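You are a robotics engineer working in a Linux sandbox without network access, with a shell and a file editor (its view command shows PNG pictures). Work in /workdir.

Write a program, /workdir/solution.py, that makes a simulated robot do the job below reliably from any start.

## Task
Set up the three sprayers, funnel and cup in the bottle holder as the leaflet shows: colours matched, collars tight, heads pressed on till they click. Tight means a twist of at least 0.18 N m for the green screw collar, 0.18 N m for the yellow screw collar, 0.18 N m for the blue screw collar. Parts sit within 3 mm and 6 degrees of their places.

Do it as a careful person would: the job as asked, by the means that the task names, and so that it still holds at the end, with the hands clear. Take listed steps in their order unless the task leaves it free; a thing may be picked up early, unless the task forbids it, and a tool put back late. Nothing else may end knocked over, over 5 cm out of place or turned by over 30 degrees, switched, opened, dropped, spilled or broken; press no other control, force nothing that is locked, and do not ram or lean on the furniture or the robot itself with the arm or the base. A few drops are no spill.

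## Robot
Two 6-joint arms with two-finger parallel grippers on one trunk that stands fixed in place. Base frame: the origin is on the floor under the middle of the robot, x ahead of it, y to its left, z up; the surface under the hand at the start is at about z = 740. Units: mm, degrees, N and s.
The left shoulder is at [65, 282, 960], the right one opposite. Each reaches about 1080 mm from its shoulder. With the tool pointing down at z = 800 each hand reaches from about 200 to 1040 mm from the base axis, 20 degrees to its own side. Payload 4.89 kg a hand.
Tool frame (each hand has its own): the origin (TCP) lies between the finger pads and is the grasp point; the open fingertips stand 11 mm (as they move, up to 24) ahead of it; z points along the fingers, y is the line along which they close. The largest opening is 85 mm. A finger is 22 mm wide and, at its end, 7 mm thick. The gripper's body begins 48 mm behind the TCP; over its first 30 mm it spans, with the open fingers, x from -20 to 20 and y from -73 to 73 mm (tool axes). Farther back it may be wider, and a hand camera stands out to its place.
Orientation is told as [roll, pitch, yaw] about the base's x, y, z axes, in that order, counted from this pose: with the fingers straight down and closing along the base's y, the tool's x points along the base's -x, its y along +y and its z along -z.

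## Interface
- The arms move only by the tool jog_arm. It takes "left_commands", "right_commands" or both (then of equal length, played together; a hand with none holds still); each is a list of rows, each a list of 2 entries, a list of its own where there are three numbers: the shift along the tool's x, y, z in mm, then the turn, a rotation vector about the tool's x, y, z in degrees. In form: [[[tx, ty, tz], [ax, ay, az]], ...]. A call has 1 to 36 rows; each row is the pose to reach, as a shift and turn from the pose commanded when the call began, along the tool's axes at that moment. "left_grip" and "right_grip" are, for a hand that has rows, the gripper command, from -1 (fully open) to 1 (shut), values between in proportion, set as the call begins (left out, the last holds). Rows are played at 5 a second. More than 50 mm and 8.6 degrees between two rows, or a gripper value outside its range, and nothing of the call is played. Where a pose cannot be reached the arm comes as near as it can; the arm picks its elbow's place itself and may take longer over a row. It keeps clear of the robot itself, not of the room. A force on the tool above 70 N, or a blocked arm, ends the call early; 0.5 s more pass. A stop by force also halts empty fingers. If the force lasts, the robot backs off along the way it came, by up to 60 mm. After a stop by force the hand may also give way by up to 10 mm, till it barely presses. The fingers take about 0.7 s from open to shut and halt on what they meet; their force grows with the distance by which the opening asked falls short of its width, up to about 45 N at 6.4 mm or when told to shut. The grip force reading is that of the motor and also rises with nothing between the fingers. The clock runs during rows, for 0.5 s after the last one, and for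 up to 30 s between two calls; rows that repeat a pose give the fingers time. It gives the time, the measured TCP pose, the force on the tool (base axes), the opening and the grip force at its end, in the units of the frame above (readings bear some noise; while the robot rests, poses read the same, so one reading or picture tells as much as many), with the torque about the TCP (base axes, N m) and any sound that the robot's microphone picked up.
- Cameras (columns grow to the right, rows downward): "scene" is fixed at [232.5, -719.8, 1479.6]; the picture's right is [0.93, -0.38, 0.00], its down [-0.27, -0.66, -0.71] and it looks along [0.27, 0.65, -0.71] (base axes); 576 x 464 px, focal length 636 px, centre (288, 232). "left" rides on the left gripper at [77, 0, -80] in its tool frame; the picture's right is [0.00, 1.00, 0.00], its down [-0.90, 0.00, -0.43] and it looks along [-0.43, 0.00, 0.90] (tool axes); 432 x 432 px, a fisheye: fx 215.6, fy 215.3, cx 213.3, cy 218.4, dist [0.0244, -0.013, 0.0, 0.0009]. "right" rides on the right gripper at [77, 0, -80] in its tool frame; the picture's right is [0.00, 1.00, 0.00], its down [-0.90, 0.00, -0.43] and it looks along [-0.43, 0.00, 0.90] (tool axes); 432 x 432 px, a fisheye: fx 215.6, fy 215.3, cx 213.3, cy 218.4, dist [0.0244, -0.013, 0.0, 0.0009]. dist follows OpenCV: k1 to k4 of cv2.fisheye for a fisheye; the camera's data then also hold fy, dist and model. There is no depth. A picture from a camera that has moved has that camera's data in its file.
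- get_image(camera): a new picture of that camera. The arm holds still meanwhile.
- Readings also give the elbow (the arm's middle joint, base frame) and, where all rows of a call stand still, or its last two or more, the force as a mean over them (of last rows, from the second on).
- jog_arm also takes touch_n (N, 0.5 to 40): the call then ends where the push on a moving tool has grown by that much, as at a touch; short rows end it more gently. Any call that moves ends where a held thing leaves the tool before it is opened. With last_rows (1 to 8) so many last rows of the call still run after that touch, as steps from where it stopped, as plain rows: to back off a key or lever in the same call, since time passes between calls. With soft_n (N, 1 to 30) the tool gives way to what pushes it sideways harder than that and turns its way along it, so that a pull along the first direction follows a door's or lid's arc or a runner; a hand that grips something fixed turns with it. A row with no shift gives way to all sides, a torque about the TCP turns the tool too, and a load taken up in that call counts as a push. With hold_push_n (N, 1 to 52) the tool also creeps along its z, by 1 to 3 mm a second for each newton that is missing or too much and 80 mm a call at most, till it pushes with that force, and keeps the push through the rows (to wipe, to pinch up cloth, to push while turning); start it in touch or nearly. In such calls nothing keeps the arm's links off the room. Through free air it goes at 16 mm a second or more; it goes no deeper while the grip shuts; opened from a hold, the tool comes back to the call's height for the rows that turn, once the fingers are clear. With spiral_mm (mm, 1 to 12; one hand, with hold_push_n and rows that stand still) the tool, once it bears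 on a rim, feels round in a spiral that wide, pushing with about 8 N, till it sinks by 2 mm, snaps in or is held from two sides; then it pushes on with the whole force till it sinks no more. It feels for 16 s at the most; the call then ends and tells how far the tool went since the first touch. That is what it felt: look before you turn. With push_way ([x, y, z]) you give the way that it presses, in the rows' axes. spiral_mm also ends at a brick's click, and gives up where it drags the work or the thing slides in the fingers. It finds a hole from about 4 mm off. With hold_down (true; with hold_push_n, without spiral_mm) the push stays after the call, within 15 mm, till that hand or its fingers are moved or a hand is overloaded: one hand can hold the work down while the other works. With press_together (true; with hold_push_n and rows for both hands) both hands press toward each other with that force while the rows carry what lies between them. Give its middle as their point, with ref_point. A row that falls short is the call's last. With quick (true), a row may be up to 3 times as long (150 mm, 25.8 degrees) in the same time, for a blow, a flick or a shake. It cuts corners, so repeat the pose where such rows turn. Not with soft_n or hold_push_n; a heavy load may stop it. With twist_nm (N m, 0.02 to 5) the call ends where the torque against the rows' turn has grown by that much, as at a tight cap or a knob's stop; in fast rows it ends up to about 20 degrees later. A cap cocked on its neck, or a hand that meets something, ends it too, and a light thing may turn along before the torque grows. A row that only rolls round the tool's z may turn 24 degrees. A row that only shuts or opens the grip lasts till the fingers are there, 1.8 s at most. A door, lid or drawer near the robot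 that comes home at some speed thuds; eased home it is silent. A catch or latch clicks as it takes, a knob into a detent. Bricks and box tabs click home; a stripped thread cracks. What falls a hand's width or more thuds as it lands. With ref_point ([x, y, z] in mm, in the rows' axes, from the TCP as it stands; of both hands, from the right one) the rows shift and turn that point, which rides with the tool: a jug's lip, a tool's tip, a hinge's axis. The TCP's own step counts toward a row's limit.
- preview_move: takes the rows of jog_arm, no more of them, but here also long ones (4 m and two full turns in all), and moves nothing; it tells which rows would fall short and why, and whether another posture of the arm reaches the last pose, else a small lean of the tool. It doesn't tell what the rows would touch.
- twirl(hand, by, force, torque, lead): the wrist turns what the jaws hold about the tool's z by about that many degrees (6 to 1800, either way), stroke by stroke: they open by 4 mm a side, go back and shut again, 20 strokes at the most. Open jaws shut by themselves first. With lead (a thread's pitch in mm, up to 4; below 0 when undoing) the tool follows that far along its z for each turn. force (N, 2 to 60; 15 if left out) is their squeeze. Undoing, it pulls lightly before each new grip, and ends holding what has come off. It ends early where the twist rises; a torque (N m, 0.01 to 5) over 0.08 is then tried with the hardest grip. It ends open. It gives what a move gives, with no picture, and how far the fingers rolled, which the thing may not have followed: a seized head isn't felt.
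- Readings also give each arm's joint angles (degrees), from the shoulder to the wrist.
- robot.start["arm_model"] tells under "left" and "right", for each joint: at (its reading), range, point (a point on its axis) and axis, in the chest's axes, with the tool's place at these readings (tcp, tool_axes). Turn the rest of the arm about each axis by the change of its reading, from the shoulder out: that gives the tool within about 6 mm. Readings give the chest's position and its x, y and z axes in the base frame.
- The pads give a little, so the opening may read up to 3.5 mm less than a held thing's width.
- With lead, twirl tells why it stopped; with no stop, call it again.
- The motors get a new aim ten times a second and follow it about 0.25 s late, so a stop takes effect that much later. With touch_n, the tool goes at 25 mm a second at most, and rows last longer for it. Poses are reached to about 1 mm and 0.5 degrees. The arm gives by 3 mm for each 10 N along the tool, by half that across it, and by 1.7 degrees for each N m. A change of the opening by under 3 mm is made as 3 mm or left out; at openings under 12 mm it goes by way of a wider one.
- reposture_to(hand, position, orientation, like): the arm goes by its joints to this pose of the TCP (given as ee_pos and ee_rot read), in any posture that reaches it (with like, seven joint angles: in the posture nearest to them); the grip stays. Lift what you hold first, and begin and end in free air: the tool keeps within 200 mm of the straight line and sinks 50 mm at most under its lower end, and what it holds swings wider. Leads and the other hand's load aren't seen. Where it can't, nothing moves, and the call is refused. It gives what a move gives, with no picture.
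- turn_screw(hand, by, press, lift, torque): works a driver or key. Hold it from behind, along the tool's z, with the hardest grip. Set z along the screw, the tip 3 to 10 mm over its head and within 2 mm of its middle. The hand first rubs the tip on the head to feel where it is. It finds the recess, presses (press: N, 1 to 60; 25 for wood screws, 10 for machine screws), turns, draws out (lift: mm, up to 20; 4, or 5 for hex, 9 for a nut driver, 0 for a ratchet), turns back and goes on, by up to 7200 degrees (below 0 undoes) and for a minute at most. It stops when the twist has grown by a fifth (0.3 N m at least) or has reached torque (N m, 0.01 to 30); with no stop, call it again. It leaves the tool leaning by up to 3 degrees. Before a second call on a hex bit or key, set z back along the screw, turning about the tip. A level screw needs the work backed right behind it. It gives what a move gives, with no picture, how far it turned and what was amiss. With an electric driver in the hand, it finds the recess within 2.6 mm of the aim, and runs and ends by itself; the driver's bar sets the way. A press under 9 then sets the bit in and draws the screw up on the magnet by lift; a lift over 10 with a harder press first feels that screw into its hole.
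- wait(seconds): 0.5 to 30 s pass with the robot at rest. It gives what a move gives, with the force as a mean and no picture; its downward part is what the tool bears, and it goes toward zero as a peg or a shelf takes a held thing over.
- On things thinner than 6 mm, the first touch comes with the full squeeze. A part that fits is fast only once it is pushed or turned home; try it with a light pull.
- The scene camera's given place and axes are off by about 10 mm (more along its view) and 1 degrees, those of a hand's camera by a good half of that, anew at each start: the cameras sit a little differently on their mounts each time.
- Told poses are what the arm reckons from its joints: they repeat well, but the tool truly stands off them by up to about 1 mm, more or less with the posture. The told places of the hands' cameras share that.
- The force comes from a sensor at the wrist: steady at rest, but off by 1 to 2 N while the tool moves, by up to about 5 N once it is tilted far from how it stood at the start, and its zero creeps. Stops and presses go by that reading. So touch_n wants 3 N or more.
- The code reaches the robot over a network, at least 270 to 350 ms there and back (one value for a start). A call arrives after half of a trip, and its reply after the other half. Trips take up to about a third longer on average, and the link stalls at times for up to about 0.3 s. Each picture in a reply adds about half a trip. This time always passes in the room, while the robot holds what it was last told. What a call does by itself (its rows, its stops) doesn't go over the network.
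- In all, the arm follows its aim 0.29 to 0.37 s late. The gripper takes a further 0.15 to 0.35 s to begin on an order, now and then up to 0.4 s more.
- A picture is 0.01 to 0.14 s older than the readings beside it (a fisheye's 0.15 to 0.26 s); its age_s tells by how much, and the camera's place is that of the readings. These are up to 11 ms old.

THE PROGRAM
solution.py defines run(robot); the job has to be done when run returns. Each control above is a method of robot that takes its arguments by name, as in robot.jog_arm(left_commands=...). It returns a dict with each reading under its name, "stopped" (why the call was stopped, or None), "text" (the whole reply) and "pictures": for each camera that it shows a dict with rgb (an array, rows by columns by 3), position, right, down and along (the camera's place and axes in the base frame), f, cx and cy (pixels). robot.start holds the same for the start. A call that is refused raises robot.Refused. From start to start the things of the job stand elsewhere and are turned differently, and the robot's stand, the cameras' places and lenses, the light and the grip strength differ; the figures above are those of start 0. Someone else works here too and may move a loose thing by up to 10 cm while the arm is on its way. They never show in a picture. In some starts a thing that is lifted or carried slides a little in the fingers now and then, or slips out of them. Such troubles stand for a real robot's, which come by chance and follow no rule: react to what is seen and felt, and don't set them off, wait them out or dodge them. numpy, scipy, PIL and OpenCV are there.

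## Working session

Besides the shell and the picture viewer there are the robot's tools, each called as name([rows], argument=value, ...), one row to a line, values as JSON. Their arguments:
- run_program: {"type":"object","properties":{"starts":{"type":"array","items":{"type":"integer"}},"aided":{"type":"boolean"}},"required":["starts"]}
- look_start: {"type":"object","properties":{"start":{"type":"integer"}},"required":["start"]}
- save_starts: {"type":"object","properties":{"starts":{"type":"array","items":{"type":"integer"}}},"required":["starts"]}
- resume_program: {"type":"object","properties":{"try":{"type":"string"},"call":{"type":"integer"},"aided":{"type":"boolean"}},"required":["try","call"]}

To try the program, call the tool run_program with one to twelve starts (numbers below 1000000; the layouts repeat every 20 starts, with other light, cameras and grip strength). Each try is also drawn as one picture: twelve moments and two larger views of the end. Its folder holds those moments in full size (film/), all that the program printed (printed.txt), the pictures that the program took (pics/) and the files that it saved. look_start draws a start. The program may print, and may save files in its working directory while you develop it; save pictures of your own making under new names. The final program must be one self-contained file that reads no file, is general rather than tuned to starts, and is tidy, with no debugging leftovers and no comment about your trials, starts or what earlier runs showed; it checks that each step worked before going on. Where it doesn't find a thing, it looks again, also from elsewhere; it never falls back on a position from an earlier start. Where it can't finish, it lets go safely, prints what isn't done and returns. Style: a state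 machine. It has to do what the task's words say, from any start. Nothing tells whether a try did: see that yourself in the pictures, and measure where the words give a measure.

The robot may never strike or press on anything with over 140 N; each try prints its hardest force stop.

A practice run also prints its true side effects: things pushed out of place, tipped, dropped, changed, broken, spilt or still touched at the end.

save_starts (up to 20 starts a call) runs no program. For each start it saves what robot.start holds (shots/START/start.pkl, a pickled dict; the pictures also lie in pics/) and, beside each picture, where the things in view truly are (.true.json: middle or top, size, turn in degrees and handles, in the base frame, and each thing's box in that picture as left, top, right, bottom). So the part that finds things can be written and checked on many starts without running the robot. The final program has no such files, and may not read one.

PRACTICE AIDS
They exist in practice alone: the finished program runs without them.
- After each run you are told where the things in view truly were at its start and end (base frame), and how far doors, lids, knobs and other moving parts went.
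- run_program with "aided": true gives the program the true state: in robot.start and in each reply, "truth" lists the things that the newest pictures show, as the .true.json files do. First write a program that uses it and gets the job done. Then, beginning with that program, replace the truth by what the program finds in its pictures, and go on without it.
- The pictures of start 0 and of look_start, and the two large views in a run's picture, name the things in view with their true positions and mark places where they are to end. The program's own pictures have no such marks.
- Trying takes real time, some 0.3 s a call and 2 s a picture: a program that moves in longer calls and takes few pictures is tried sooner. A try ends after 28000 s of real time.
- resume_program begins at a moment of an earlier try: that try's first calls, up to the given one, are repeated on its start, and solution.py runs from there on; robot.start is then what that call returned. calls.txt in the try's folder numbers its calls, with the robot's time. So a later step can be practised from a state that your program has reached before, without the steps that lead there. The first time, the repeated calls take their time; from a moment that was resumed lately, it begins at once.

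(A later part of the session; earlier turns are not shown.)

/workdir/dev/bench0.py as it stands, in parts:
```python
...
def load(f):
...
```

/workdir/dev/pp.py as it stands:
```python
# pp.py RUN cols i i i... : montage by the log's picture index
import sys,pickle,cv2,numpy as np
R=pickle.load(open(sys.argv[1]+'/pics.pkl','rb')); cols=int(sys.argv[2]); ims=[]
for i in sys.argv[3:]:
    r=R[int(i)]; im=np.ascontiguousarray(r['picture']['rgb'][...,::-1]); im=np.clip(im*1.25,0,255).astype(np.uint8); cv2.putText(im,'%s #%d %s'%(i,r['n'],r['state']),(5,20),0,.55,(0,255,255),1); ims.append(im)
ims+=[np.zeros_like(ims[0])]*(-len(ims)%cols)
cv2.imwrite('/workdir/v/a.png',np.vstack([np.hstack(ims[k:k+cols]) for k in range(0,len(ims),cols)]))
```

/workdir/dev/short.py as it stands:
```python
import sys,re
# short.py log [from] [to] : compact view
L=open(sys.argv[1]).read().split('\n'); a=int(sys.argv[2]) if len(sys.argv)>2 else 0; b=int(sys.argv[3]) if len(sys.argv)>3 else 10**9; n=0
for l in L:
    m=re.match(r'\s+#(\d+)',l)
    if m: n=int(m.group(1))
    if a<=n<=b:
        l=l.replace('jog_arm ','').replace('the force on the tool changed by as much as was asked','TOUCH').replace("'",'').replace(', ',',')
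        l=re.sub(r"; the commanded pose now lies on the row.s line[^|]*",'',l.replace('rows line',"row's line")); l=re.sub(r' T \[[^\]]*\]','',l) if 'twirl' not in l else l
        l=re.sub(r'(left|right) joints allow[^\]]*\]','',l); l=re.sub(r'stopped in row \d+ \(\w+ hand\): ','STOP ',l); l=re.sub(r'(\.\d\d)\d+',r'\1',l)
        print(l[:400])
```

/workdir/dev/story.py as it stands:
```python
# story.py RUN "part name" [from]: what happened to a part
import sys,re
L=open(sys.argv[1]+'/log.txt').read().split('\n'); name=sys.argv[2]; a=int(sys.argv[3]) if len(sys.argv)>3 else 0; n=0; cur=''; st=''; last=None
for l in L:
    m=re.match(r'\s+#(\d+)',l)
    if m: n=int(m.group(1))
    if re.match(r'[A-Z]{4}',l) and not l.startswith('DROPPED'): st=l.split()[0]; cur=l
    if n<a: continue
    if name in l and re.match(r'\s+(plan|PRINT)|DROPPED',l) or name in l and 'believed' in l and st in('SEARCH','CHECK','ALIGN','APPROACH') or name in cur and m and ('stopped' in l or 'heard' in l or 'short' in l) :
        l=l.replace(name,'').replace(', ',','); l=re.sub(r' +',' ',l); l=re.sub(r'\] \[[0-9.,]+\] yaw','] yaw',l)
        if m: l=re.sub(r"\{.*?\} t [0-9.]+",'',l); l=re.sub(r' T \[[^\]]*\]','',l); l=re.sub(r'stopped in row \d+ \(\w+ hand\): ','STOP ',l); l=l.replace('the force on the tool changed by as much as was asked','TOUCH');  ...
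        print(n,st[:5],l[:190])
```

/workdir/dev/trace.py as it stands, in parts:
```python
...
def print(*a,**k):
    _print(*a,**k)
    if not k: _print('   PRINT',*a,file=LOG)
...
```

```bash
cd /workdir/dev/src; cat 70_job.py
```

```text
# ---------------------------------------------------------------- the job

class State(Enum):
    SURVEY = auto()
    CHOOSE = auto()
    SEARCH = auto()
    APPROACH = auto()
    GRIP = auto()
    CARRY = auto()
    ALIGN = auto()
    INSERT = auto()
    PRESS = auto()
    RELEASE = auto()
    CHECK = auto()
    TIGHTEN = auto()
    INSPECT = auto()
    LEAVE = auto()
    DONE = auto()


class GiveUp(Exception):
    """The job cannot be finished."""


SURVEY_HEIGHT = 1035.0
SURVEY_SPOTS = [(480, 330), (650, 330), (810, 330), (810, 110), (650, 110), (480, 110)]
HOLDER_LOOKS = [(-85, 280, 0), (0, 260, 0), (85, 280, 0), (0, 300, -20), (0, 280, 15)]
AIM_OFFSETS = [(0, 0, 0), (1.5, 0, 0), (-1.5, 0, 0), (0, 1.5, 0), (0, -1.5, 0)]  # for one try after another
MOST_TRIES = 12


class Job:
    """The state machine: each state is a method that does one step, checks it and names the next state."""

    def __init__(self, robot):
        self.robot, self.world = robot, World()
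        self.arms = [Arm(robot, "left"), Arm(robot, "right")]
        self.part = self.plan = None
        self.held = None  # the held part's pose in the tool's frame
        self.sighted = self.tracing = None  # that pose and the part's outline, as the camera made them out
        self.misses = 0  # how often the held part has come down on the rim

    def step(self, state):
        try:
            return getattr(self, state.name.lower())()
        except (GiveUp, self.robot.Refused) as reason:
            print(f"Stopping: {reason}")
            return State.DONE if state is State.LEAVE else State.LEAVE

    # -- moving and looking

    def use(self, arm):
        """Makes this the working arm; the other one gets out of the way."""
        for other in self.arms:
            if other is not arm and not other.at(other.rest) and not any(self.travel(other, other.rest) for _ in range(2)):
                raise GiveUp(f"the {other.side} arm cannot get out of the way")
        self.arm = arm

    def travel(self, arm, goal, opening=None):
        load = None if self.held is None else self.part
        way = plan_route(self.world, arm, goal, load, self.held)
        arrived = arm.go(*way, step=40 if load is None else 25, opening=opening)
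        if not arrived and (load is None or self.holding()):
            arm.barred.append(goal)
        return arrived

    def look_from(self, pose):
        self.travel(self.arm, pose)
        return self.arm.look()

    def look_around(self, point, steep=False):
        """Pictures of a point from all the sides that an arm can get to; steep ones see down between tall things."""
        yaws, lean = ((-135, -80, 0, 80), 10) if steep else ((-120, -45, 45, 120), -15)

        def lookouts(arm):
            poses = [next((pose for distance, pitch in ((280, lean), (280, 0), (340, -10), (340, 10), (420, 0))
                           for pose in [lookout(point, yaw, distance, pitch)] if np.isfinite(arm.strain(pose))
                           and self.world.crowding(arm.body(pose, WIDEST), 20) == 0), None) for yaw in yaws]
            return sorted((pose for pose in poses if pose is not None), key=arm.roll)

        self.use(max(self.arms, key=lambda arm: len(lookouts(arm)) + 0.5 * (arm is self.arm)))
        return [self.look_from(pose) for pose in lookouts(self.arm)]

    # -- the held part

    def holding(self):
        return -4.5 < self.arm.opening - self.plan.hold.width < 3

    def left_to_go(self):
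        """How far the held part is above its goal."""
        return (self.arm.pose @ self.held - self.plan.goal)[2, 3]

    def on_rim(self):
        return self.plan.place.depth and self.holding() and self.left_to_go() > self.part.kind.slack

    def over_goal(self, height):
        return shifted(self.plan.goal, height * Z + AIM_OFFSETS[self.misses]) @ invert(self.held)

    def turn_back(self):
        """Makes the place from which the part was taken its goal."""
        plan, self.misses = self.plan, 0
        plan.goal, plan.place = plan.start, Place(plan.start[None], depth=self.part.kind.depth)

    def draw_out(self):
        """Lifts the part out of its place, to aim anew."""
        self.arm.go(shifted(self.arm.aim, (self.plan.place.depth + 14 - self.left_to_go()) * Z), step=10)
        return State.ALIGN if self.holding() else self.lost()

    def fit_held(self, outline, view, guess, spread):
        """The held part's pose in the tool's frame, and how many edge points bear it out.

        Between the pads the part can only slide, mostly downwards, and pivot; spread tells how far (mm, degrees).
        """
        pads = view.tool @ frame(apply(self.held, self.plan.hold.middle), swing(Z, unit(view.tool[2, :3] * (1, 0, 1))))
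        spreads = np.maximum(np.array([0.25, 0, 1, 0, 1.5, 0]) * spread, 0.2)
        pose, (edges,) = fit_pose(outline, view.tool @ guess, [view], spreads, (4, 3, 2, 2), about=pads)
        return invert(view.tool) @ pose, edges.support()

    def trace_held(self, view):
        self.sighted = self.fit_held(self.part.shape, view, self.held, 1)[0]
        self.tracing = Tracing(view, self.part.shape, view.tool @ self.sighted)

    def follow_slide(self, view):
        """Finds out whether the part has slid in the fingers since it was last seen, and allows for that."""
        middle, down = apply(self.sighted, self.plan.hold.middle), -view.tool[2, :3] * (1, 0, 1)
        still = self.fit_held(self.tracing, view, self.sighted, 0)[1]
        pose, moved = max((self.fit_held(self.tracing, view, shifted(turned(self.sighted, angle * Y, middle), slide * down), 2)
                           for slide in (0, 4, 8, 12) for angle in (0, -6, 6, -12, 12, -20, 20)), key=lambda fit: fit[1])
        slid = moved - still > max(15, 0.12 * len(self.tracing.points))
        if slid:
            print(f"The {self.part.name} has slid in the fingers.")
            self.held, self.sighted = pose @ invert(self.sighted) @ self.held, pose
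        self.part.pose = view.tool @ self.held
        return slid

    def let_go(self):
        """Opens the fingers where they are and lifts them clear."""
        self.held = None
        self.arm.grip(self.plan.opening)
        self.arm.go(shifted(self.arm.aim, HOVER * Z), step=20)

    def lost(self):
        print(f"The {self.part.name} is not in the fingers.")
        self.part.pose, self.part.missing = self.arm.pose @ self.held, True
        self.let_go()
        return State.CHOOSE

    # -- states

    def survey(self):
        """Pictures the table, finds the holder, checks the cameras against it and takes stock."""
        world, views = self.world, []
        for arm in self.arms:
            self.use(arm)
            views += [self.look_from(tool_pose((x, y * arm.sign, SURVEY_HEIGHT), 0)) for x, y in SURVEY_SPOTS]
            learn_table_tint(arm.camera, views)
        volume = ColourVolume(views, (400, -350), (950, 350))
        for guess in volume.candidates(HOLDER.only_marks(HUES), spins(1, step=10), 2):
            top, close = apply(guess, HOLDER_TOP * Z), []
            for arm in reversed(self.arms):
                self.use(arm)
                arm.camera.correction = frame()
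                poses = [lookout(top, *look) for look in HOLDER_LOOKS]
                close += [self.look_from(pose) for pose in poses if np.isfinite(arm.strain(pose))]
            pose, scores = fit_cameras(close + nearest_views(views, top, 4), guess)
            if np.percentile(scores, 15) > FOUND:
                world.holder.pose, world.holder.missing = pose, False
                for arm in self.arms:
                    arm.camera.margin = 2.0
                world.take_stock(views + close)
                if any(thing.missing for thing in world.stands + world.parts):
                    world.take_stock(views + close)  # it is known by now what hides what
                world.map_clutter(views + close)
                return State.CHOOSE
        raise GiveUp("the holder was not found")

    def choose(self):
        """Takes the leaflet's first unfinished step, and in it the part that is easiest to get at."""
        world = self.world
        self.part = next((part for part in world.parts if part.missing), None)
        if self.part is not None:
            return State.SEARCH
        due = next((due for kinds in LEAFLET_STEPS
                    if (due := [part for part in world.parts if part.kind in kinds and not part.done])), None)
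        if due is None:
            return State.INSPECT
        for self.part in due:
            if self.part.kind is not HEADS and self.part.tries and world.seated(self.part):
                self.part.done = self.part.kind is not COLLARS
                return State.CHOOSE if self.part.done else State.TIGHTEN
        self.part, self.plan = plan_next(world, self.arms, due)
        self.part.tries += 1
        if np.isinf(self.plan.cost) or self.part.tries > MOST_TRIES:
            raise GiveUp(f"the {self.part.name} cannot be brought to its place")
        self.part.pose, self.part.done = self.plan.start, False
        return State.APPROACH

    def search(self):
        """Looks for a missing part where it was last seen, then everywhere; a doubtful sighting gets a second look."""
        world, part = self.world, self.part
        last = world.holder.middle if part.pose is None else part.middle
        spots = sorted(table_grid((380, 610, 840), (-390, -130, 130, 390)).reshape(-1, 3),
                       key=lambda spot: np.linalg.norm(spot - last))
        for spot in [last] + spots:
            views = self.look_around(np.append(spot[:2], TABLE + 20))
            world.recheck(world.stands + [other for other in world.parts if not other.done], views)
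            pose, score = world.take_stock(views, spot, part).get(part, (None, 0))
            if score > HINT and (score < SURE or np.linalg.norm((apply(pose, part.shape.centre) - spot)[:2]) > 70):
                part.pose, part.missing = pose, True
                world.take_stock(views + self.look_around(part.middle, steep=True), part.middle, part)
            if not part.missing:
                return State.CHOOSE
        raise GiveUp(f"the {part.name} was not found")

    def approach(self):
        """Hovers over the part and looks where exactly it is now."""
        part, plan = self.part, self.plan
        self.use(plan.arm)
        if not self.travel(self.arm, shifted(part.pose @ plan.grasp, HOVER * Z), plan.opening):
            return State.CHOOSE
        pose, score = self.world.measure(part, part.pose, [self.arm.look()], 4)
        if score < 0.35:
            print(f"The {part.name} is no longer where it was.")
            part.missing, part.doubts = True, part.doubts + (part.middle,)
            return State.CHOOSE
        moved, part.pose = distance_between(part.pose, pose), pose
        return State.GRIP if np.all(moved < (6, 10)) else State.CHOOSE

    def grip(self):
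        part, plan, arm = self.part, self.plan, self.arm
        tool = part.pose @ plan.grasp
        if not arm.go(shifted(tool, (HOVER - 15) * Z), tool, step=5, touch_n=6) and not arm.at(tool):
            print(f"The hand met something on its way to the {part.name}.")
            arm.go(shifted(tool, HOVER * Z), step=20)
            arm.barred.append(tool)
            part.missing = True
            return State.CHOOSE
        arm.grip(0)
        miss = invert(tool) @ arm.pose
        self.held = invert(plan.grasp @ frame(miss[:3, 3] * (1, 0, 1), turn(turn_vector(miss[:3, :3]) * Y)))
        if not self.holding():
            return self.lost()
        self.trace_held(arm.look())
        plan.start, self.misses = part.pose, 0
        on_its_stem = part.kind is HEADS and plan.place.final and np.all(distance_between(part.pose, plan.goal) < (7, 12))
        return State.PRESS if on_its_stem else State.CARRY

    def carry(self):
        """Lifts the part and takes it over its goal; if the way stays barred it brings the part back."""
        part, plan, arm = self.part, self.plan, self.arm
        part.rolled, part.clicked = 0.0, False
        for attempt in range(4):
            if attempt == 2:
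                self.turn_back()
            arm.go(shifted(arm.aim, 30 * Z), step=12)
            arrived = self.holding() and self.travel(arm, self.over_goal(plan.place.depth + 14))
            if not self.holding():
                return self.lost()
            if arrived:
                return State.ALIGN
        raise GiveUp(f"the {part.name} cannot be carried")

    def align(self):
        """Sees how the part sits in the fingers and where exactly it has to go."""
        view = self.arm.look()
        self.follow_slide(view)
        if self.plan.place.final:
            self.plan.goal = frame(self.world.sight_seat(self.part, view), self.plan.goal[:3, :3])
        return State.INSERT

    def insert(self):
        """Lowers the part by touch; if it stands on the rim it feels for the opening, and then aims a little aside."""
        place, arm = self.plan.place, self.arm
        arm.go(self.over_goal(place.depth + 8), self.over_goal(-8), step=4, touch_n=6)
        if self.on_rim():
            arm.go(self.over_goal(-8), step=4, touch_n=6)
        if self.on_rim():
            arm.push_down(9, spiral_mm=5)
            if not arm.reply["stopped"] and not self.on_rim():
                arm.go(self.over_goal(self.left_to_go()), step=2)  # takes off the sideways load
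        if not self.holding():
            return self.lost()
        if self.on_rim() and self.misses + 1 < len(AIM_OFFSETS):
            self.misses += 1
            return self.draw_out()
        if self.on_rim() and place.final:
            self.turn_back()
            return State.CARRY
        return State.PRESS if self.part.kind is HEADS and place.final else State.RELEASE

    def press(self):
        """Sets a head straight on its stem and presses it on till it clicks."""
        part, arm = self.part, self.arm
        if self.follow_slide(arm.look()) and part.tries < MOST_TRIES / 2:
            part.tries += 1
            return self.draw_out()
        arm.go(frame((arm.aim @ self.held)[:3, 3], self.plan.goal[:3, :3]) @ invert(self.held), step=2)
        for force in (20, 32):
            arm.go(shifted(arm.aim, -24 * Z), step=2, touch_n=force)
            part.done = part.clicked = part.clicked or "snap" in arm.reply["text"] or "click" in arm.reply["text"]
            if part.done:
                break
        return State.RELEASE

    def release(self):
        self.part.pose = self.arm.pose @ self.held
        self.let_go()
        return State.CHECK

    def check(self):
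        """Looks whether the part has stayed where it was put; if in doubt it is looked for from all sides."""
        part = self.part
        felt = (part.pose - self.plan.goal)[2, 3]
        part.pose, score = self.world.measure(part, self.plan.goal, [self.arm.look()], 2)
        if not part.done:
            part.missing = score < FOUND or not -7 < felt < 3 or not upright(part.pose) or (
                self.plan.place.final and (part.kind is HEADS or not self.world.seated(part)))
        return State.CHOOSE

    def tighten(self):
        """Screws a collar down till its twist is well over what counts as tight."""
        part = self.part
        part.tries += 1
        hold = COLLARS.holds[0]
        plans = [Plan(0, arm, hold, grasp_on(part, hold, 0, [frame()])[0]) for arm in self.arms]
        for plan in plans:
            plan.cost, plan.start = easiest(self.world, part, plan, likenesses(part, frame(part.pose[:3, 3])), np.inf)
        self.plan = plan = min(plans, key=lambda plan: plan.cost + 0.3 * (plan.arm is not self.arm))
        if np.isinf(plan.cost) or part.tries > MOST_TRIES:
            raise GiveUp(f"the {part.name} cannot be tightened")
        self.use(plan.arm)
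        arm, tool = plan.arm, plan.start @ plan.grasp
        if not (self.travel(arm, shifted(tool, 35 * Z), plan.opening) and arm.go(tool, step=5, touch_n=6)):
            part.missing = True
        else:
            arm.twirl(1400, force=15, torque=COLLAR_TWIST, lead=THREAD_LEAD)
            part.rolled += arm.reply["fingers rolled"]
            firm = "rose to the torque" in (arm.reply["stopped"] or "")
            part.done = firm and part.rolled > FEWEST_DEGREES
            if part.done:
                part.pose = shifted(part.pose, (TABLE + TIGHT_COLLAR - part.pose[2, 3]) * Z)
            elif firm:
                print(f"The {part.name} has jammed on its thread.")
                arm.twirl(-part.rolled - 120, force=30, lead=-THREAD_LEAD)
                part.rolled, part.missing = 0.0, True
        self.let_go()
        part.pose = self.world.measure(part, part.pose, [arm.look()], 2)[0]
        return State.CHOOSE

    def inspect(self):
        """Looks the whole set over once more; a head that leans is taken in hand again."""
        world = self.world
        views = self.look_around(world.holder.middle + 60 * Z)
        world.recheck(world.parts, views)
        for head in (part for part in world.parts if part.kind is HEADS and part.done):
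            head.pose = world.measure(head, world.measure(head, head.pose, views, 3, True)[0], views, 2, True)[0]
            head.done = distance_between(head.pose, world.seat(head))[1] < (3.5 if head.tries < 4 else 6)
        return State.LEAVE if all(part.done for part in world.parts) else State.CHOOSE

    def leave(self):
        """Sets down what may still be held, takes both hands clear and reports."""
        undone = [part.name for part in self.world.parts if not part.done]
        print("Not done: " + ", ".join(undone) if undone else "The sprayer set is complete.")
        if self.held is not None:
            self.arm.go(shifted(self.arm.aim, (TABLE - self.arm.aim[2, 3]) * Z), step=5, touch_n=5)
            self.let_go()
        self.use(None)
        return State.DONE


def run(robot):
    job, state = Job(robot), State.SURVEY
    while state is not State.DONE:
        state = job.step(state)
```

```bash
cd /workdir/dev; python short.py ../runs/022_start2/log.txt 268 300 | cut -c1-330
```

```text
   #268 picture 98 left
   believed green dip tube [716.  330.5 748.1] tilt 86  truth [715.0,331.0,751.0] [733.0,768.0] yaw 108.0 tilt 89
GRIP green dip tube cpu 345
   #269 left 14 {touch_n: 6} t 938.3 [645.3,308.3,766.7] [-0.1,-31.8,17.6] F [-0.8,1.8,1.9] op 39.3 
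   #270 left 2 {left_grip: 1.0} t 940.1 [645.3,308.4,766.8] [-0.1,-31.8,17.6] F [-0.7,2.1,2.1] op 23.1 
   #271 picture 99 left
   believed green dip tube [716.  330.5 748.1] tilt 86  truth [715.0,331.0,751.0] [733.0,768.0] yaw 109.0 tilt 89
CARRY green dip tube cpu 345
   #272 left 3 {} t 942.3 [645.0,308.5,797.2] [-0.1,-31.8,17.6] F [-0.1,2.3,1.6] op 23.1 
   #273 left 15 {} t 946.6 [664.9,211.9,981.7] [-19.0,4.2,29.2] F [-0.4,1.6,0.2] op 23.1 
   #274 left 15 {} t 950.6 [687.2,100.9,1017.2] [0.3,54.2,60.0] F [0.9,0.9,0.9] op 23.1 
ALIGN green dip tube cpu 345
   #275 picture 100 left
   believed green dip tube [680.1  89.9 941.9] tilt 0  truth [679.0,88.0,943.0] [881.0,1004.0] yaw -176.0 tilt 2
INSERT green dip tube cpu 345
   #276 left 18 {touch_n: 6} t 956.0 [687.6,101.0,949.0] [-0.1,53.8,60.1] F [1.2,0.6,0.6] op 23.1 
   #277 left 17 {touch_n: 6} t 960.4 [688.0,101.6,890.0] [-0.1,53.7,60.1] F [1.0,0.9,3.4] op 23.1 STOP TOUCH
RELEASE green dip tube cpu 345
   #278 left 2 {left_grip: 0.08} t 962.2 [687.7,100.7,890.0] [-0.1,53.8,60.1] F [1.2,0.6,0.3] op 38.7 
   #279 left 4 {} t 964.0 [687.3,100.9,955.2] [-0.1,53.7,60.1] F [0.9,0.4,-0.2] op 38.7 
CHECK green dip tube cpu 345
   #280 picture 101 left
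   believed green dip tube [680.7  89.6 815.5] tilt 0  truth [681.0,90.0,816.0] [755.0,877.0] yaw -176.0 tilt 0
CHOOSE green dip tube cpu 345
CHOOSE green dip tube cpu 345
   plan yellow dip tube 10.15 left pick [773.2 195.5 767.1] hold [  0   0 118] 24 leans [32,54] place 0.0 [680.1  -0.  754.5] tilt 86
APPROACH yellow dip tube cpu 348
   #281 left 23 {left_grip: 0.08} t 972.6 [773.1,193.8,904.0] [0.4,31.4,-51.9] F [0.6,0.4,3.2] op 38.7 stops so far: 1,the hardest at 70 N | STOP the force on the tool passed its limit at 70 N (the readings are from after the stop); the commanded pose is now the measured one
CHOOSE yellow dip tube cpu 348
   plan blue dip tube 0.25 left pick [796.3 270.8 888.1] hold [  0   0 118] 24 leans [0,0] place 0.0 [680.1 -90.  754.5] tilt 0
APPROACH blue dip tube cpu 351
   #282 left 12 {left_grip: 0.08} t 978.5 [796.4,271.8,952.2] [0.0,0.4,-5.3] F [-0.1,1.4,0.8] op 38.7 stops so far: 1,the hardest at 70 N
   #283 picture 102 left
   PRINT The blue dip tube is no longer where it was.
   believed blue dip tube [796.3 270.8 811.3] tilt 0 MISSING truth [794.0,244.0,762.0] [741.0,783.0] yaw -159.0 tilt 83
CHOOSE blue dip tube cpu 351
SEARCH blue dip tube cpu 351
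   #284 left 23 {} t 984.7 [823.9,318.7,938.5] [-0.1,-15.1,-120.0] F [-0.2,1.4,0.4] op 38.7 stops so far: 1,the hardest at 70 N
   #285 picture 103 left
   #286 left 16 {} t 989.6 [791.5,276.1,947.0] [0.0,-0.4,-44.9] F [-0.2,2.1,0.3] op 38.7 stops so far: 1,the hardest at 70 N
   #287 picture 104 left
   #288 left 19 {} t 995.0 [757.4,231.9,939.2] [0.1,-15.1,44.9] F [-0.3,2.2,1.6] op 38.7 stops so far: 1,the hardest at 70 N
   #289 picture 105 left
   #290 left 15 {} t 999.7 [823.6,223.3,939.1] [0.1,-14.9,120.3] F [-0.4,1.9,1.2] op 38.7 stops so far: 1,the hardest at 70 N
   #291 picture 106 left
   #292 left 23 {} t 1032.2 [761.7,237.1,936.3] [10.0,1.5,-7.2] F [0.2,1.9,1.1] op 38.7 stops so far: 1,the hardest at 70 N
   #293 left 23 {} t 1037.8 [699.2,250.9,932.8] [0.0,9.9,-135.2] F [-0.3,2.1,1.2] op 38.7 stops so far: 1,the hardest at 70 N
   #294 picture 107 left
   #295 left 12 {} t 1041.8 [721.1,243.6,934.1] [-0.1,10.2,-80.1] F [-0.2,2.2,1.1] op 38.7 stops so far: 1,the hardest at 70 N
   #296 picture 108 left
   #297 left 16 {} t 1046.5 [742.8,269.1,934.0] [-0.1,10.1,0.2] F [-0.2,1.6,1.2] op 38.7 stops so far: 1,the hardest at 70 N
   #298 picture 109 left
   #299 left 16 {} t 1051.3 [721.0,294.0,933.8] [-0.2,9.9,80.0] F [-1.0,1.2,3.0] op 38.7 stops so far: 1,the hardest at 70 N
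   #300 picture 110 left
```

```bash
cd /workdir/dev; python story.py ../runs/022_start2 "yellow dip tube" | cut -c1-200 | head -60
```

```text
221 CHOOS  plan 0.06 left pick [750.2 303.4 887.7] hold [ 0 0 118] 24 leans [0,0] place 0.0 [680.1 -0. 754.5] tilt 0
223 APPRO  believed [750. 303.5 810.9] tilt 0 truth [750.0,304.0,811.0] yaw -125.0 tilt 0
229 CARRY  #229 jog_arm left 5  [679.8,-0.8,1019.0] [0.2,-0.2,-30.1] F [0.0,0.7,1.4] op 32.0 heard: thud,thud
229 CARRY DROPPED 15/21 [680.2 -0.5 881.3]
229 CARRY  PRINT The is not in the fingers.
248 SEARC  believed [728. 254.3 747.8] tilt 86 truth [728.0,255.0,748.0] yaw -156.0 tilt 86
280 CHOOS  plan 10.15 left pick [773.2 195.5 767.1] hold [ 0 0 118] 24 leans [32,54] place 0.0 [680.1 -0. 754.5] tilt 86
281 APPRO  #281 jog_arm left 23  [773.1,193.8,904.0] [0.4,31.4,-51.9] F [0.6,0.4,3.2] op 38.7 stops so far: 1,the hardest at 70 N | STOP the force on the tool passed its limit at 70 N (the readings ar
417 SEARC  believed [728.4 254.7 747.8] tilt 86 truth [729.0,255.0,748.0] yaw -167.0 tilt 86
471 CHOOS  plan 14.07 left pick [764.3 209.9 771.9] hold [ 0 0 118] 24 leans [2,2] place 13.949133308620281 [349.2 100. 743.4] tilt 86
472 APPRO  #472 jog_arm left 25  [771.7,210.7,893.5] [5.9,-1.2,-50.9] F [-1.8,2.7,4.3] op 39.3 stops so far: 2,the hardest at 97 N | STOP the force on the tool passed its limit at 97 N (the readings a
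472 CHOOS  plan 14.16 left pick [774.8 196.8 767. ] hold [ 0 0 118] 24 leans [32,54] place 0.0 [680.1 -0. 754.5] tilt 86
473 APPRO  #473 jog_arm left 9  [781.3,193.4,903.4] [2.5,30.1,-50.6] F [-1.3,2.6,6.0] op 39.3 stops so far: 3,the hardest at 97 N | STOP the force on the tool passed its limit at 81 N (the readings ar
473 CHOOS  plan 14.2 left pick [764.3 209.9 771.9] hold [ 0 0 118] 24 leans [2,2] place 14.001160110030645 [660.4 167.3 743.4] tilt 86
475 APPRO  #475 jog_arm left 16  [770.5,211.7,896.0] [-3.4,-0.4,129.2] F [-1.9,2.6,5.3] op 39.6 stops so far: 4,the hardest at 97 N | STOP the force on the tool passed its limit at 80 N (the readings 
478 CHOOS  plan 14.94 right pick [760.3 206.7 771.3] hold [ 0 0 118] 24 leans [15,2] place 13.953387073471976 [ 379.6 -352.7 743.4] tilt 86
483 APPRO  PRINT The is no longer where it was.
483 APPRO  believed [728.4 254.7 747.8] tilt 86 MISSING truth [751.0,279.0,762.0] yaw 177.0 tilt 83
502 SEARC  believed [654. 229.7 747.9] tilt 86 truth [655.0,230.0,748.0] yaw -71.0 tilt 86
601 SEARC  believed [654.8 224.8 749.7] tilt 93 truth [655.0,230.0,748.0] yaw -71.0 tilt 86
601 CHOOS  plan 14.25 left pick [653.2 282.8 766.3] hold [ 0 0 118] 24 leans [3,4] place 13.949133308620281 [349.2 100. 743.4] tilt 93
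603 APPRO  believed [654.9 224.4 749.7] tilt 93 truth [655.0,230.0,748.0] yaw -71.0 tilt 86
605 GRIP  PRINT The is not in the fingers.
625 SEARC  believed [644.1 228.6 747.8] tilt 86 truth [645.0,230.0,748.0] yaw -4.0 tilt 86
805 SEARC  believed [628.5 224.3 747.8] tilt 86 truth [629.0,224.0,748.0] yaw 9.0 tilt 86
823 CHOOS  plan 14.09 left pick [620.9 167.5 771.9] hold [ 0 0 118] 24 leans [2,2] place 13.949133308620281 [349.2 100. 743.4] tilt 86
826 APPRO  believed [628.9 224.5 747.8] tilt 86 truth [629.0,224.0,748.0] yaw 9.0 tilt 86
832 ALIGN  PRINT The has slid in the fingers.
832 ALIGN  believed [410.8 100.9 756.5] tilt 81 truth [411.0,101.0,757.0] yaw 129.0 tilt 81
833 INSER  #833 jog_arm left 6  [468.3,100.0,771.4] [0.0,6.6,0.2] F [-1.6,2.8,1.8] op 23.1 stops so far: 6,the hardest at 104 N | STOP TOUCH
836 CHECK  believed [409.2 100. 748.1] tilt 86 MISSING truth [410.0,100.0,748.0] yaw 108.0 tilt 86
853 SEARC  believed [409.2 100.3 747.6] tilt 86 truth [410.0,100.0,748.0] yaw 108.0 tilt 86
853 CHOOS  plan 9.95 left pick [483.4 99.6 766.8] hold [ 0 0 118] 24 leans [32,54] place 0.0 [680.1 -0. 754.5] tilt 86
855 APPRO  believed [409.3 100.4 747.6] tilt 86 truth [410.0,100.0,748.0] yaw 108.0 tilt 86
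856 GRIP  #856 jog_arm left 13  [483.3,99.2,773.7] [0.4,31.4,-0.7] F [0.1,2.1,1.3] op 39.3 stops so far: 6,the hardest at 104 N | STOP TOUCH
856 GRIP  PRINT The hand met something on its way to the .
874 SEARC  believed [409.3 100.1 747.6] tilt 86 truth [410.0,100.0,748.0] yaw 108.0 tilt 86
874 CHOOS  plan 10.07 right pick [483.5 99.6 766.9] hold [ 0 0 118] 24 leans [32,54] place 0.0 [680.1 -0. 754.5] tilt 86
878 APPRO  believed [409. 100.6 747.6] tilt 86 truth [410.0,100.0,748.0] yaw 108.0 tilt 86
879 GRIP  #879 jog_arm right 14  [483.6,99.6,773.8] [0.4,31.6,-0.5] F [0.7,-1.1,-1.9] op 39.3 stops so far: 6,the hardest at 104 N | STOP TOUCH
879 GRIP  PRINT The hand met something on its way to the .
897 SEARC  believed [409.3 100.1 747.5] tilt 86 truth [410.0,100.0,748.0] yaw 108.0 tilt 86
897 CHOOS  plan 10.26 right pick [483.5 99.6 766.7] hold [ 0 0 118] 24 leans [32,54] place 0.0 [680.1 -0. 754.5] tilt 86
901 APPRO  believed [409.6 100.8 747.5] tilt 86 truth [410.0,100.0,748.0] yaw 108.0 tilt 86
902 GRIP  #902 jog_arm right 15  [484.4,100.8,773.9] [-0.2,-31.6,-179.9] F [0.5,-1.5,-1.5] op 39.3 stops so far: 6,the hardest at 104 N | STOP TOUCH
902 GRIP  PRINT The hand met something on its way to the .
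922 SEARC  believed [409.2 100.2 747.6] tilt 86 truth [410.0,100.0,748.0] yaw 108.0 tilt 86
922 CHOOS  plan 10.38 left pick [483.4 99.6 766.8] hold [ 0 0 118] 24 leans [32,54] place 0.0 [680.1 -0. 754.5] tilt 86
925 APPRO  believed [409.3 100.5 747.6] tilt 86 truth [410.0,100.0,748.0] yaw 108.0 tilt 86
926 GRIP  #926 jog_arm left 15  [483.8,99.3,773.3] [-0.1,-31.5,179.8] F [-0.4,2.1,1.5] op 38.7 stops so far: 6,the hardest at 104 N | STOP TOUCH
926 GRIP  PRINT The hand met something on its way to the .
944 SEARC  believed [409.3 100.2 747.5] tilt 86 truth [410.0,100.0,748.0] yaw 108.0 tilt 86
944 CHOOS  PRINT GAVE UP the cannot be brought to its place
```

```bash
cd /workdir/dev; ls ../runs/022_start2 | head -50; grep -n "picture" ../runs/022_start2/log.txt | sed -n '82,92p'; python pp.py ../runs/022_start2 3 84 85 86 87 102 103
```

```text
calls.txt
film
film.png
gaveup944.pkl
log.txt
pics
pics.pkl
printed.txt
solution.py
state047.pkl
state059.pkl
state072.pkl
state087.pkl
state100.pkl
state1008.pkl
state1020.pkl
state1037.pkl
state1047.pkl
state1065.pkl
state1080.pkl
state1090.pkl
state1098.pkl
state110.pkl
state1104.pkl
state1115.pkl
state1132.pkl
state1145.pkl
state1154.pkl
state1166.pkl
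state1180.pkl
state1186.pkl
state1202.pkl
state1218.pkl
state127.pkl
state137.pkl
state154.pkl
state167.pkl
state181.pkl
state194.pkl
state204.pkl
state221.pkl
state231.pkl
state248.pkl
state266.pkl
state280.pkl
state281.pkl
state283.pkl
state336.pkl
state417.pkl
state471.pkl
368:   #226 picture 81 left
381:   #233 picture 82 left
383:   #235 picture 83 left
385:   #237 picture 84 left
387:   #239 picture 85 left
390:   #242 picture 86 left
392:   #244 picture 87 left
394:   #246 picture 88 left
396:   #248 picture 89 left
402:   #251 picture 90 left
404:   #253 picture 91 left
```

View /workdir/v/a.png

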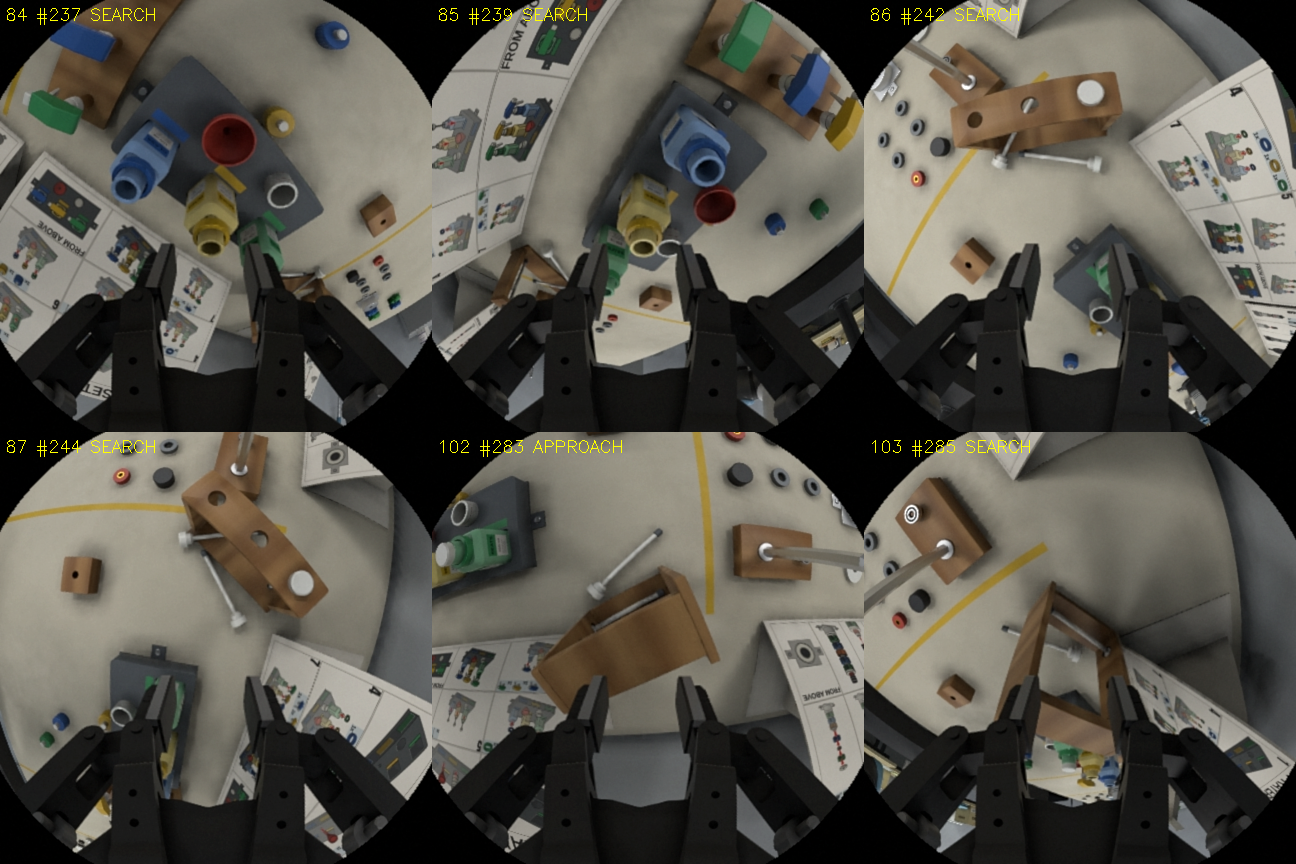

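```bash
cd /workdir/dev; python short.py ../runs/022_start2/log.txt 218 268 | cut -c1-230 | grep -v picture; python pp.py ../runs/022_start2 3 96 97 98 99 100 101
```

```text
   #218 left 16 {} t 663.1 [734.9,219.7,933.7] [0.1,10.2,-0.1] F [-0.2,0.6,0.6] op 39.3 
   #220 left 16 {} t 667.9 [714.3,244.6,933.7] [0.0,9.8,80.1] F [0.1,0.8,0.4] op 39.3 
   believed green dip tube [709.3 219.4 747.7] tilt 86  truth [710.0,219.0,748.0] [729.0,768.0] yaw -161.0 tilt 86
CHOOSE green dip tube cpu 223
   plan yellow dip tube 0.06 left pick [750.2 303.4 887.7] hold [  0   0 118] 24 leans [0,0] place 0.0 [680.1  -0.  754.5] tilt 0
APPROACH yellow dip tube cpu 224
   #222 left 17 {left_grip: 0.08} t 702.1 [749.8,303.7,952.6] [-0.1,0.0,-5.1] F [-0.2,1.1,0.8] op 39.3 
   believed yellow dip tube [750.  303.5 810.9] tilt 0  truth [750.0,304.0,811.0] [750.0,872.0] yaw -125.0 tilt 0
GRIP yellow dip tube cpu 224
   #224 left 14 {touch_n: 6} t 706.4 [750.3,303.2,887.5] [-0.1,0.0,-5.6] F [-0.5,1.4,1.0] op 39.3 
   #225 left 2 {left_grip: 1.0} t 708.4 [750.3,303.2,887.6] [-0.1,0.0,-5.6] F [-0.4,1.2,1.6] op 23.1 
   believed yellow dip tube [750.  303.5 810.9] tilt 0  truth [750.0,303.0,811.0] [750.0,872.0] yaw -125.0 tilt 0
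CARRY yellow dip tube cpu 224
   #227 left 3 {} t 710.5 [750.0,303.2,917.2] [-0.1,0.0,-5.6] F [-0.2,0.9,0.6] op 23.1 
   #228 left 15 {} t 714.6 [700.2,86.4,1033.6] [0.0,-0.1,-23.1] F [0.3,1.6,1.0] op 23.1 
   #229 left 5 {left_grip: 0.24} t 716.6 [679.8,-0.8,1019.0] [0.2,-0.2,-30.1] F [0.0,0.7,1.4] op 32.0 heard: thud,thud
DROPPED yellow dip tube 15/21 [680.2  -0.5 881.3]
   PRINT The yellow dip tube is not in the fingers.
   #230 left 2 {left_grip: 0.08} t 718.3 [680.0,-0.6,1018.9] [0.2,-0.2,-30.1] F [-0.1,0.7,1.2] op 39.3 
   #231 left 4 {} t 720.2 [680.3,-0.6,1083.8] [0.2,-0.2,-30.1] F [0.3,1.1,0.4] op 39.3 
CHOOSE yellow dip tube cpu 224
SEARCH yellow dip tube cpu 224
   #232 left 19 {} t 725.0 [707.5,47.0,938.6] [-0.3,-15.1,-120.0] F [0.1,0.3,1.0] op 39.3 
   #234 left 16 {} t 729.8 [640.2,38.3,939.2] [0.1,-15.3,-45.0] F [-0.1,1.0,1.2] op 39.3 
   #236 left 19 {} t 735.1 [641.2,-39.6,939.0] [0.1,-15.0,45.0] F [-0.2,1.7,1.0] op 39.3 
   #238 left 15 {} t 739.7 [707.3,-47.4,938.7] [0.1,-15.2,120.1] F [-0.1,1.0,1.4] op 39.3 
   #240 left 24 {} t 774.5 [705.5,72.9,956.5] [9.9,1.7,-8.6] F [-0.4,1.1,0.7] op 39.3 
   #241 left 24 {} t 780.3 [702.2,194.2,974.7] [0.1,10.0,-134.8] F [-0.4,1.0,1.0] op 39.3 
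   #243 left 12 {} t 784.2 [725.7,187.3,975.1] [0.1,9.9,-80.0] F [0.0,1.5,0.4] op 39.3 
   #245 left 16 {} t 789.0 [746.5,211.9,974.7] [0.1,10.2,0.0] F [0.0,0.8,0.5] op 39.3 
   #247 left 16 {} t 793.8 [725.5,237.9,975.9] [0.0,10.0,79.8] F [0.2,1.1,0.5] op 39.3 
   believed yellow dip tube [728.  254.3 747.8] tilt 86  truth [728.0,255.0,748.0] [730.0,767.0] yaw -156.0 tilt 86
CHOOSE yellow dip tube cpu 282
SEARCH green dip tube cpu 282
   #249 left 19 {} t 827.9 [731.0,253.0,956.1] [-12.4,-0.3,-22.8] F [-0.3,0.5,0.8] op 39.3 
   #250 left 18 {} t 832.5 [736.5,266.8,938.8] [-0.1,-15.0,-120.0] F [-0.2,1.0,0.2] op 39.3 
   #252 left 16 {} t 837.3 [670.3,258.9,939.0] [0.1,-14.8,-45.1] F [0.3,1.5,1.1] op 39.3 
   #254 left 20 {} t 842.9 [671.1,180.0,939.7] [0.0,-14.8,45.0] F [-0.3,2.0,1.0] op 39.3 
   #256 left 15 {} t 847.5 [736.2,171.8,939.0] [-0.2,-14.8,120.1] F [0.0,1.9,1.4] op 39.3 
   #258 left 24 {} t 880.4 [716.4,243.8,937.9] [9.7,1.7,-10.8] F [0.0,1.5,1.2] op 39.3 
   #259 left 23 {} t 886.0 [697.5,312.6,936.9] [-0.1,10.0,-135.0] F [-0.1,1.4,1.3] op 39.3 
   #261 left 12 {} t 889.9 [719.2,305.3,936.7] [-0.1,10.2,-80.1] F [-0.2,1.3,1.0] op 39.3 
   #263 left 16 {} t 894.8 [649.0,331.0,987.6] [0.1,-9.9,0.1] F [0.1,1.5,0.8] op 39.3 
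   #265 left 16 {} t 899.5 [714.0,323.1,938.5] [0.1,0.1,80.0] F [-0.2,1.8,1.0] op 39.3 
   believed green dip tube [715.3 330.6 748.1] tilt 86  truth [715.0,331.0,751.0] [733.0,768.0] yaw 108.0 tilt 89
CHOOSE green dip tube cpu 340
   plan green dip tube 9.98 left pick [644.5 308.4 767.4] hold [  0   0 118] 24 leans [32,54] place 0.0 [680.1  90.  754.5] tilt 86
APPROACH green dip tube cpu 345
   #267 left 15 {left_grip: 0.08} t 933.9 [644.9,308.3,832.6] [-0.1,-31.8,17.6] F [-0.5,1.8,2.3] op 39.3 
   believed green dip tube [716.  330.5 748.1] tilt 86  truth [715.0,331.0,751.0] [733.0,768.0] yaw 108.0 tilt 89
GRIP green dip tube cpu 345
```

View /workdir/v/a.png

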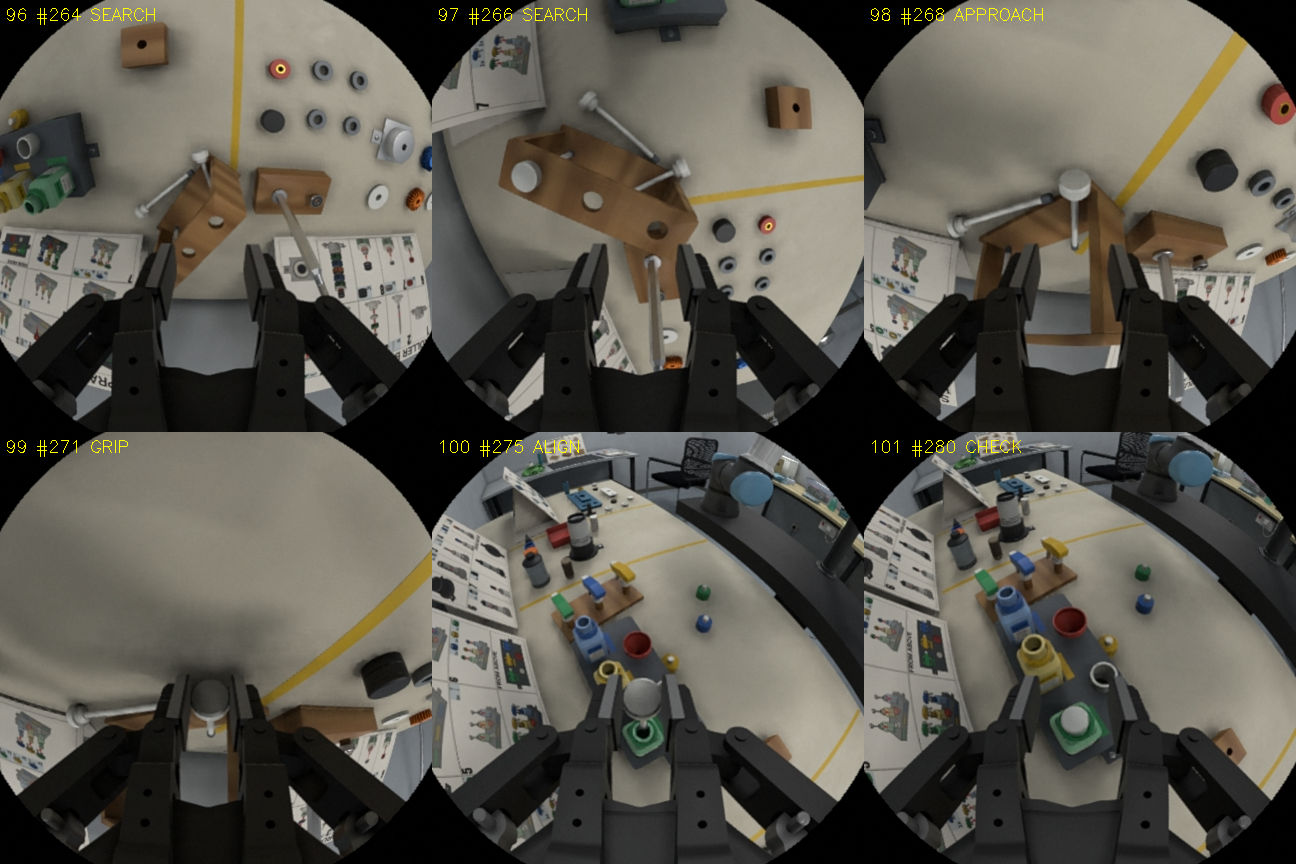

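```bash
cd /workdir/dev; grep -n "picture" ../runs/022_start2/log.txt | awk '{n=substr($2,2)+0; if(n>=830 && n<=880) print $2,$4}' | tr '\n' ';'; cat ../runs/022_start2/printed.txt | tail -40 | cut -c1-200; python - <<'E'
import pickle,numpy as np
np.set_printoptions(precision=1,suppress=True)
import glob
for n in ['047','280','336','417','471','853']:
    try: S=pickle.load(open(f'/workdir/runs/022_start2/state{n}.pkl','rb'))
    except Exception as e: print(e); continue
    print(n,[(k,None if v[0] is None else v[0][:3,3],v[1]) for k,v in S['things'].items() if k in('tube rack','funnel block','head stand')])
E
```

```text
#832 339;#836 340;#838 341;#840 342;#842 343;#844 344;#847 345;#849 346;#851 347;#853 348;#855 349;#859 350;#861 351;#863 352;#865 353;#868 354;#870 355;#872 356;#874 357;#878 358;The blue bottle has slid in the fingers.
The green bottle is not in the fingers.
The green neck ring is not in the fingers.
The green dip tube is not in the fingers.
The yellow dip tube is not in the fingers.
The blue dip tube is no longer where it was.
The yellow dip tube is no longer where it was.
The yellow dip tube is not in the fingers.
The yellow dip tube has slid in the fingers.
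The hand met something on its way to the yellow dip tube.
The hand met something on its way to the yellow dip tube.
The hand met something on its way to the yellow dip tube.
The hand met something on its way to the yellow dip tube.
GAVE UP the yellow dip tube cannot be brought to its place
The blue dip tube is no longer where it was.
The hand met something on its way to the blue dip tube.
The hand met something on its way to the blue dip tube.
The blue dip tube is not in the fingers.
The blue screw collar is not in the fingers.
The green screw collar is not in the fingers.
The sprayer set is complete.
047 [('tube rack', array([750.4, 303.5, 740.1]), False), ('head stand', array([ 627.8, -217.2,  739.6]), False), ('funnel block', array([505.3, 243.1, 740. ]), False)]
280 [('tube rack', array([750.4, 303.5, 740.1]), False), ('head stand', array([ 627.8, -217.2,  739.6]), False), ('funnel block', array([505.3, 243.1, 740. ]), False)]
336 [('tube rack', array([750.4, 303.5, 740.1]), True), ('head stand', array([ 627.8, -217.2,  739.6]), False), ('funnel block', array([505.3, 243.1, 740. ]), False)]
417 [('tube rack', array([750.4, 303.5, 740.1]), True), ('head stand', array([ 627.8, -217.2,  739.6]), False), ('funnel block', array([505.3, 243.1, 740. ]), False)]
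471 [('tube rack', array([750.4, 303.5, 740.1]), True), ('head stand', array([ 627.8, -217.2,  739.6]), False), ('funnel block', array([505.3, 243.1, 740. ]), False)]
853 [('tube rack', array([750.4, 303.5, 740.1]), True), ('head stand', array([ 627.8, -217.2,  739.6]), False), ('funnel block', array([456.7, 209.2, 739.2]), False)]
```

```bash
cd /workdir/dev; python pp.py ../runs/022_start2 3 341 343 346 349 350 358
```

```text
(no output)
```

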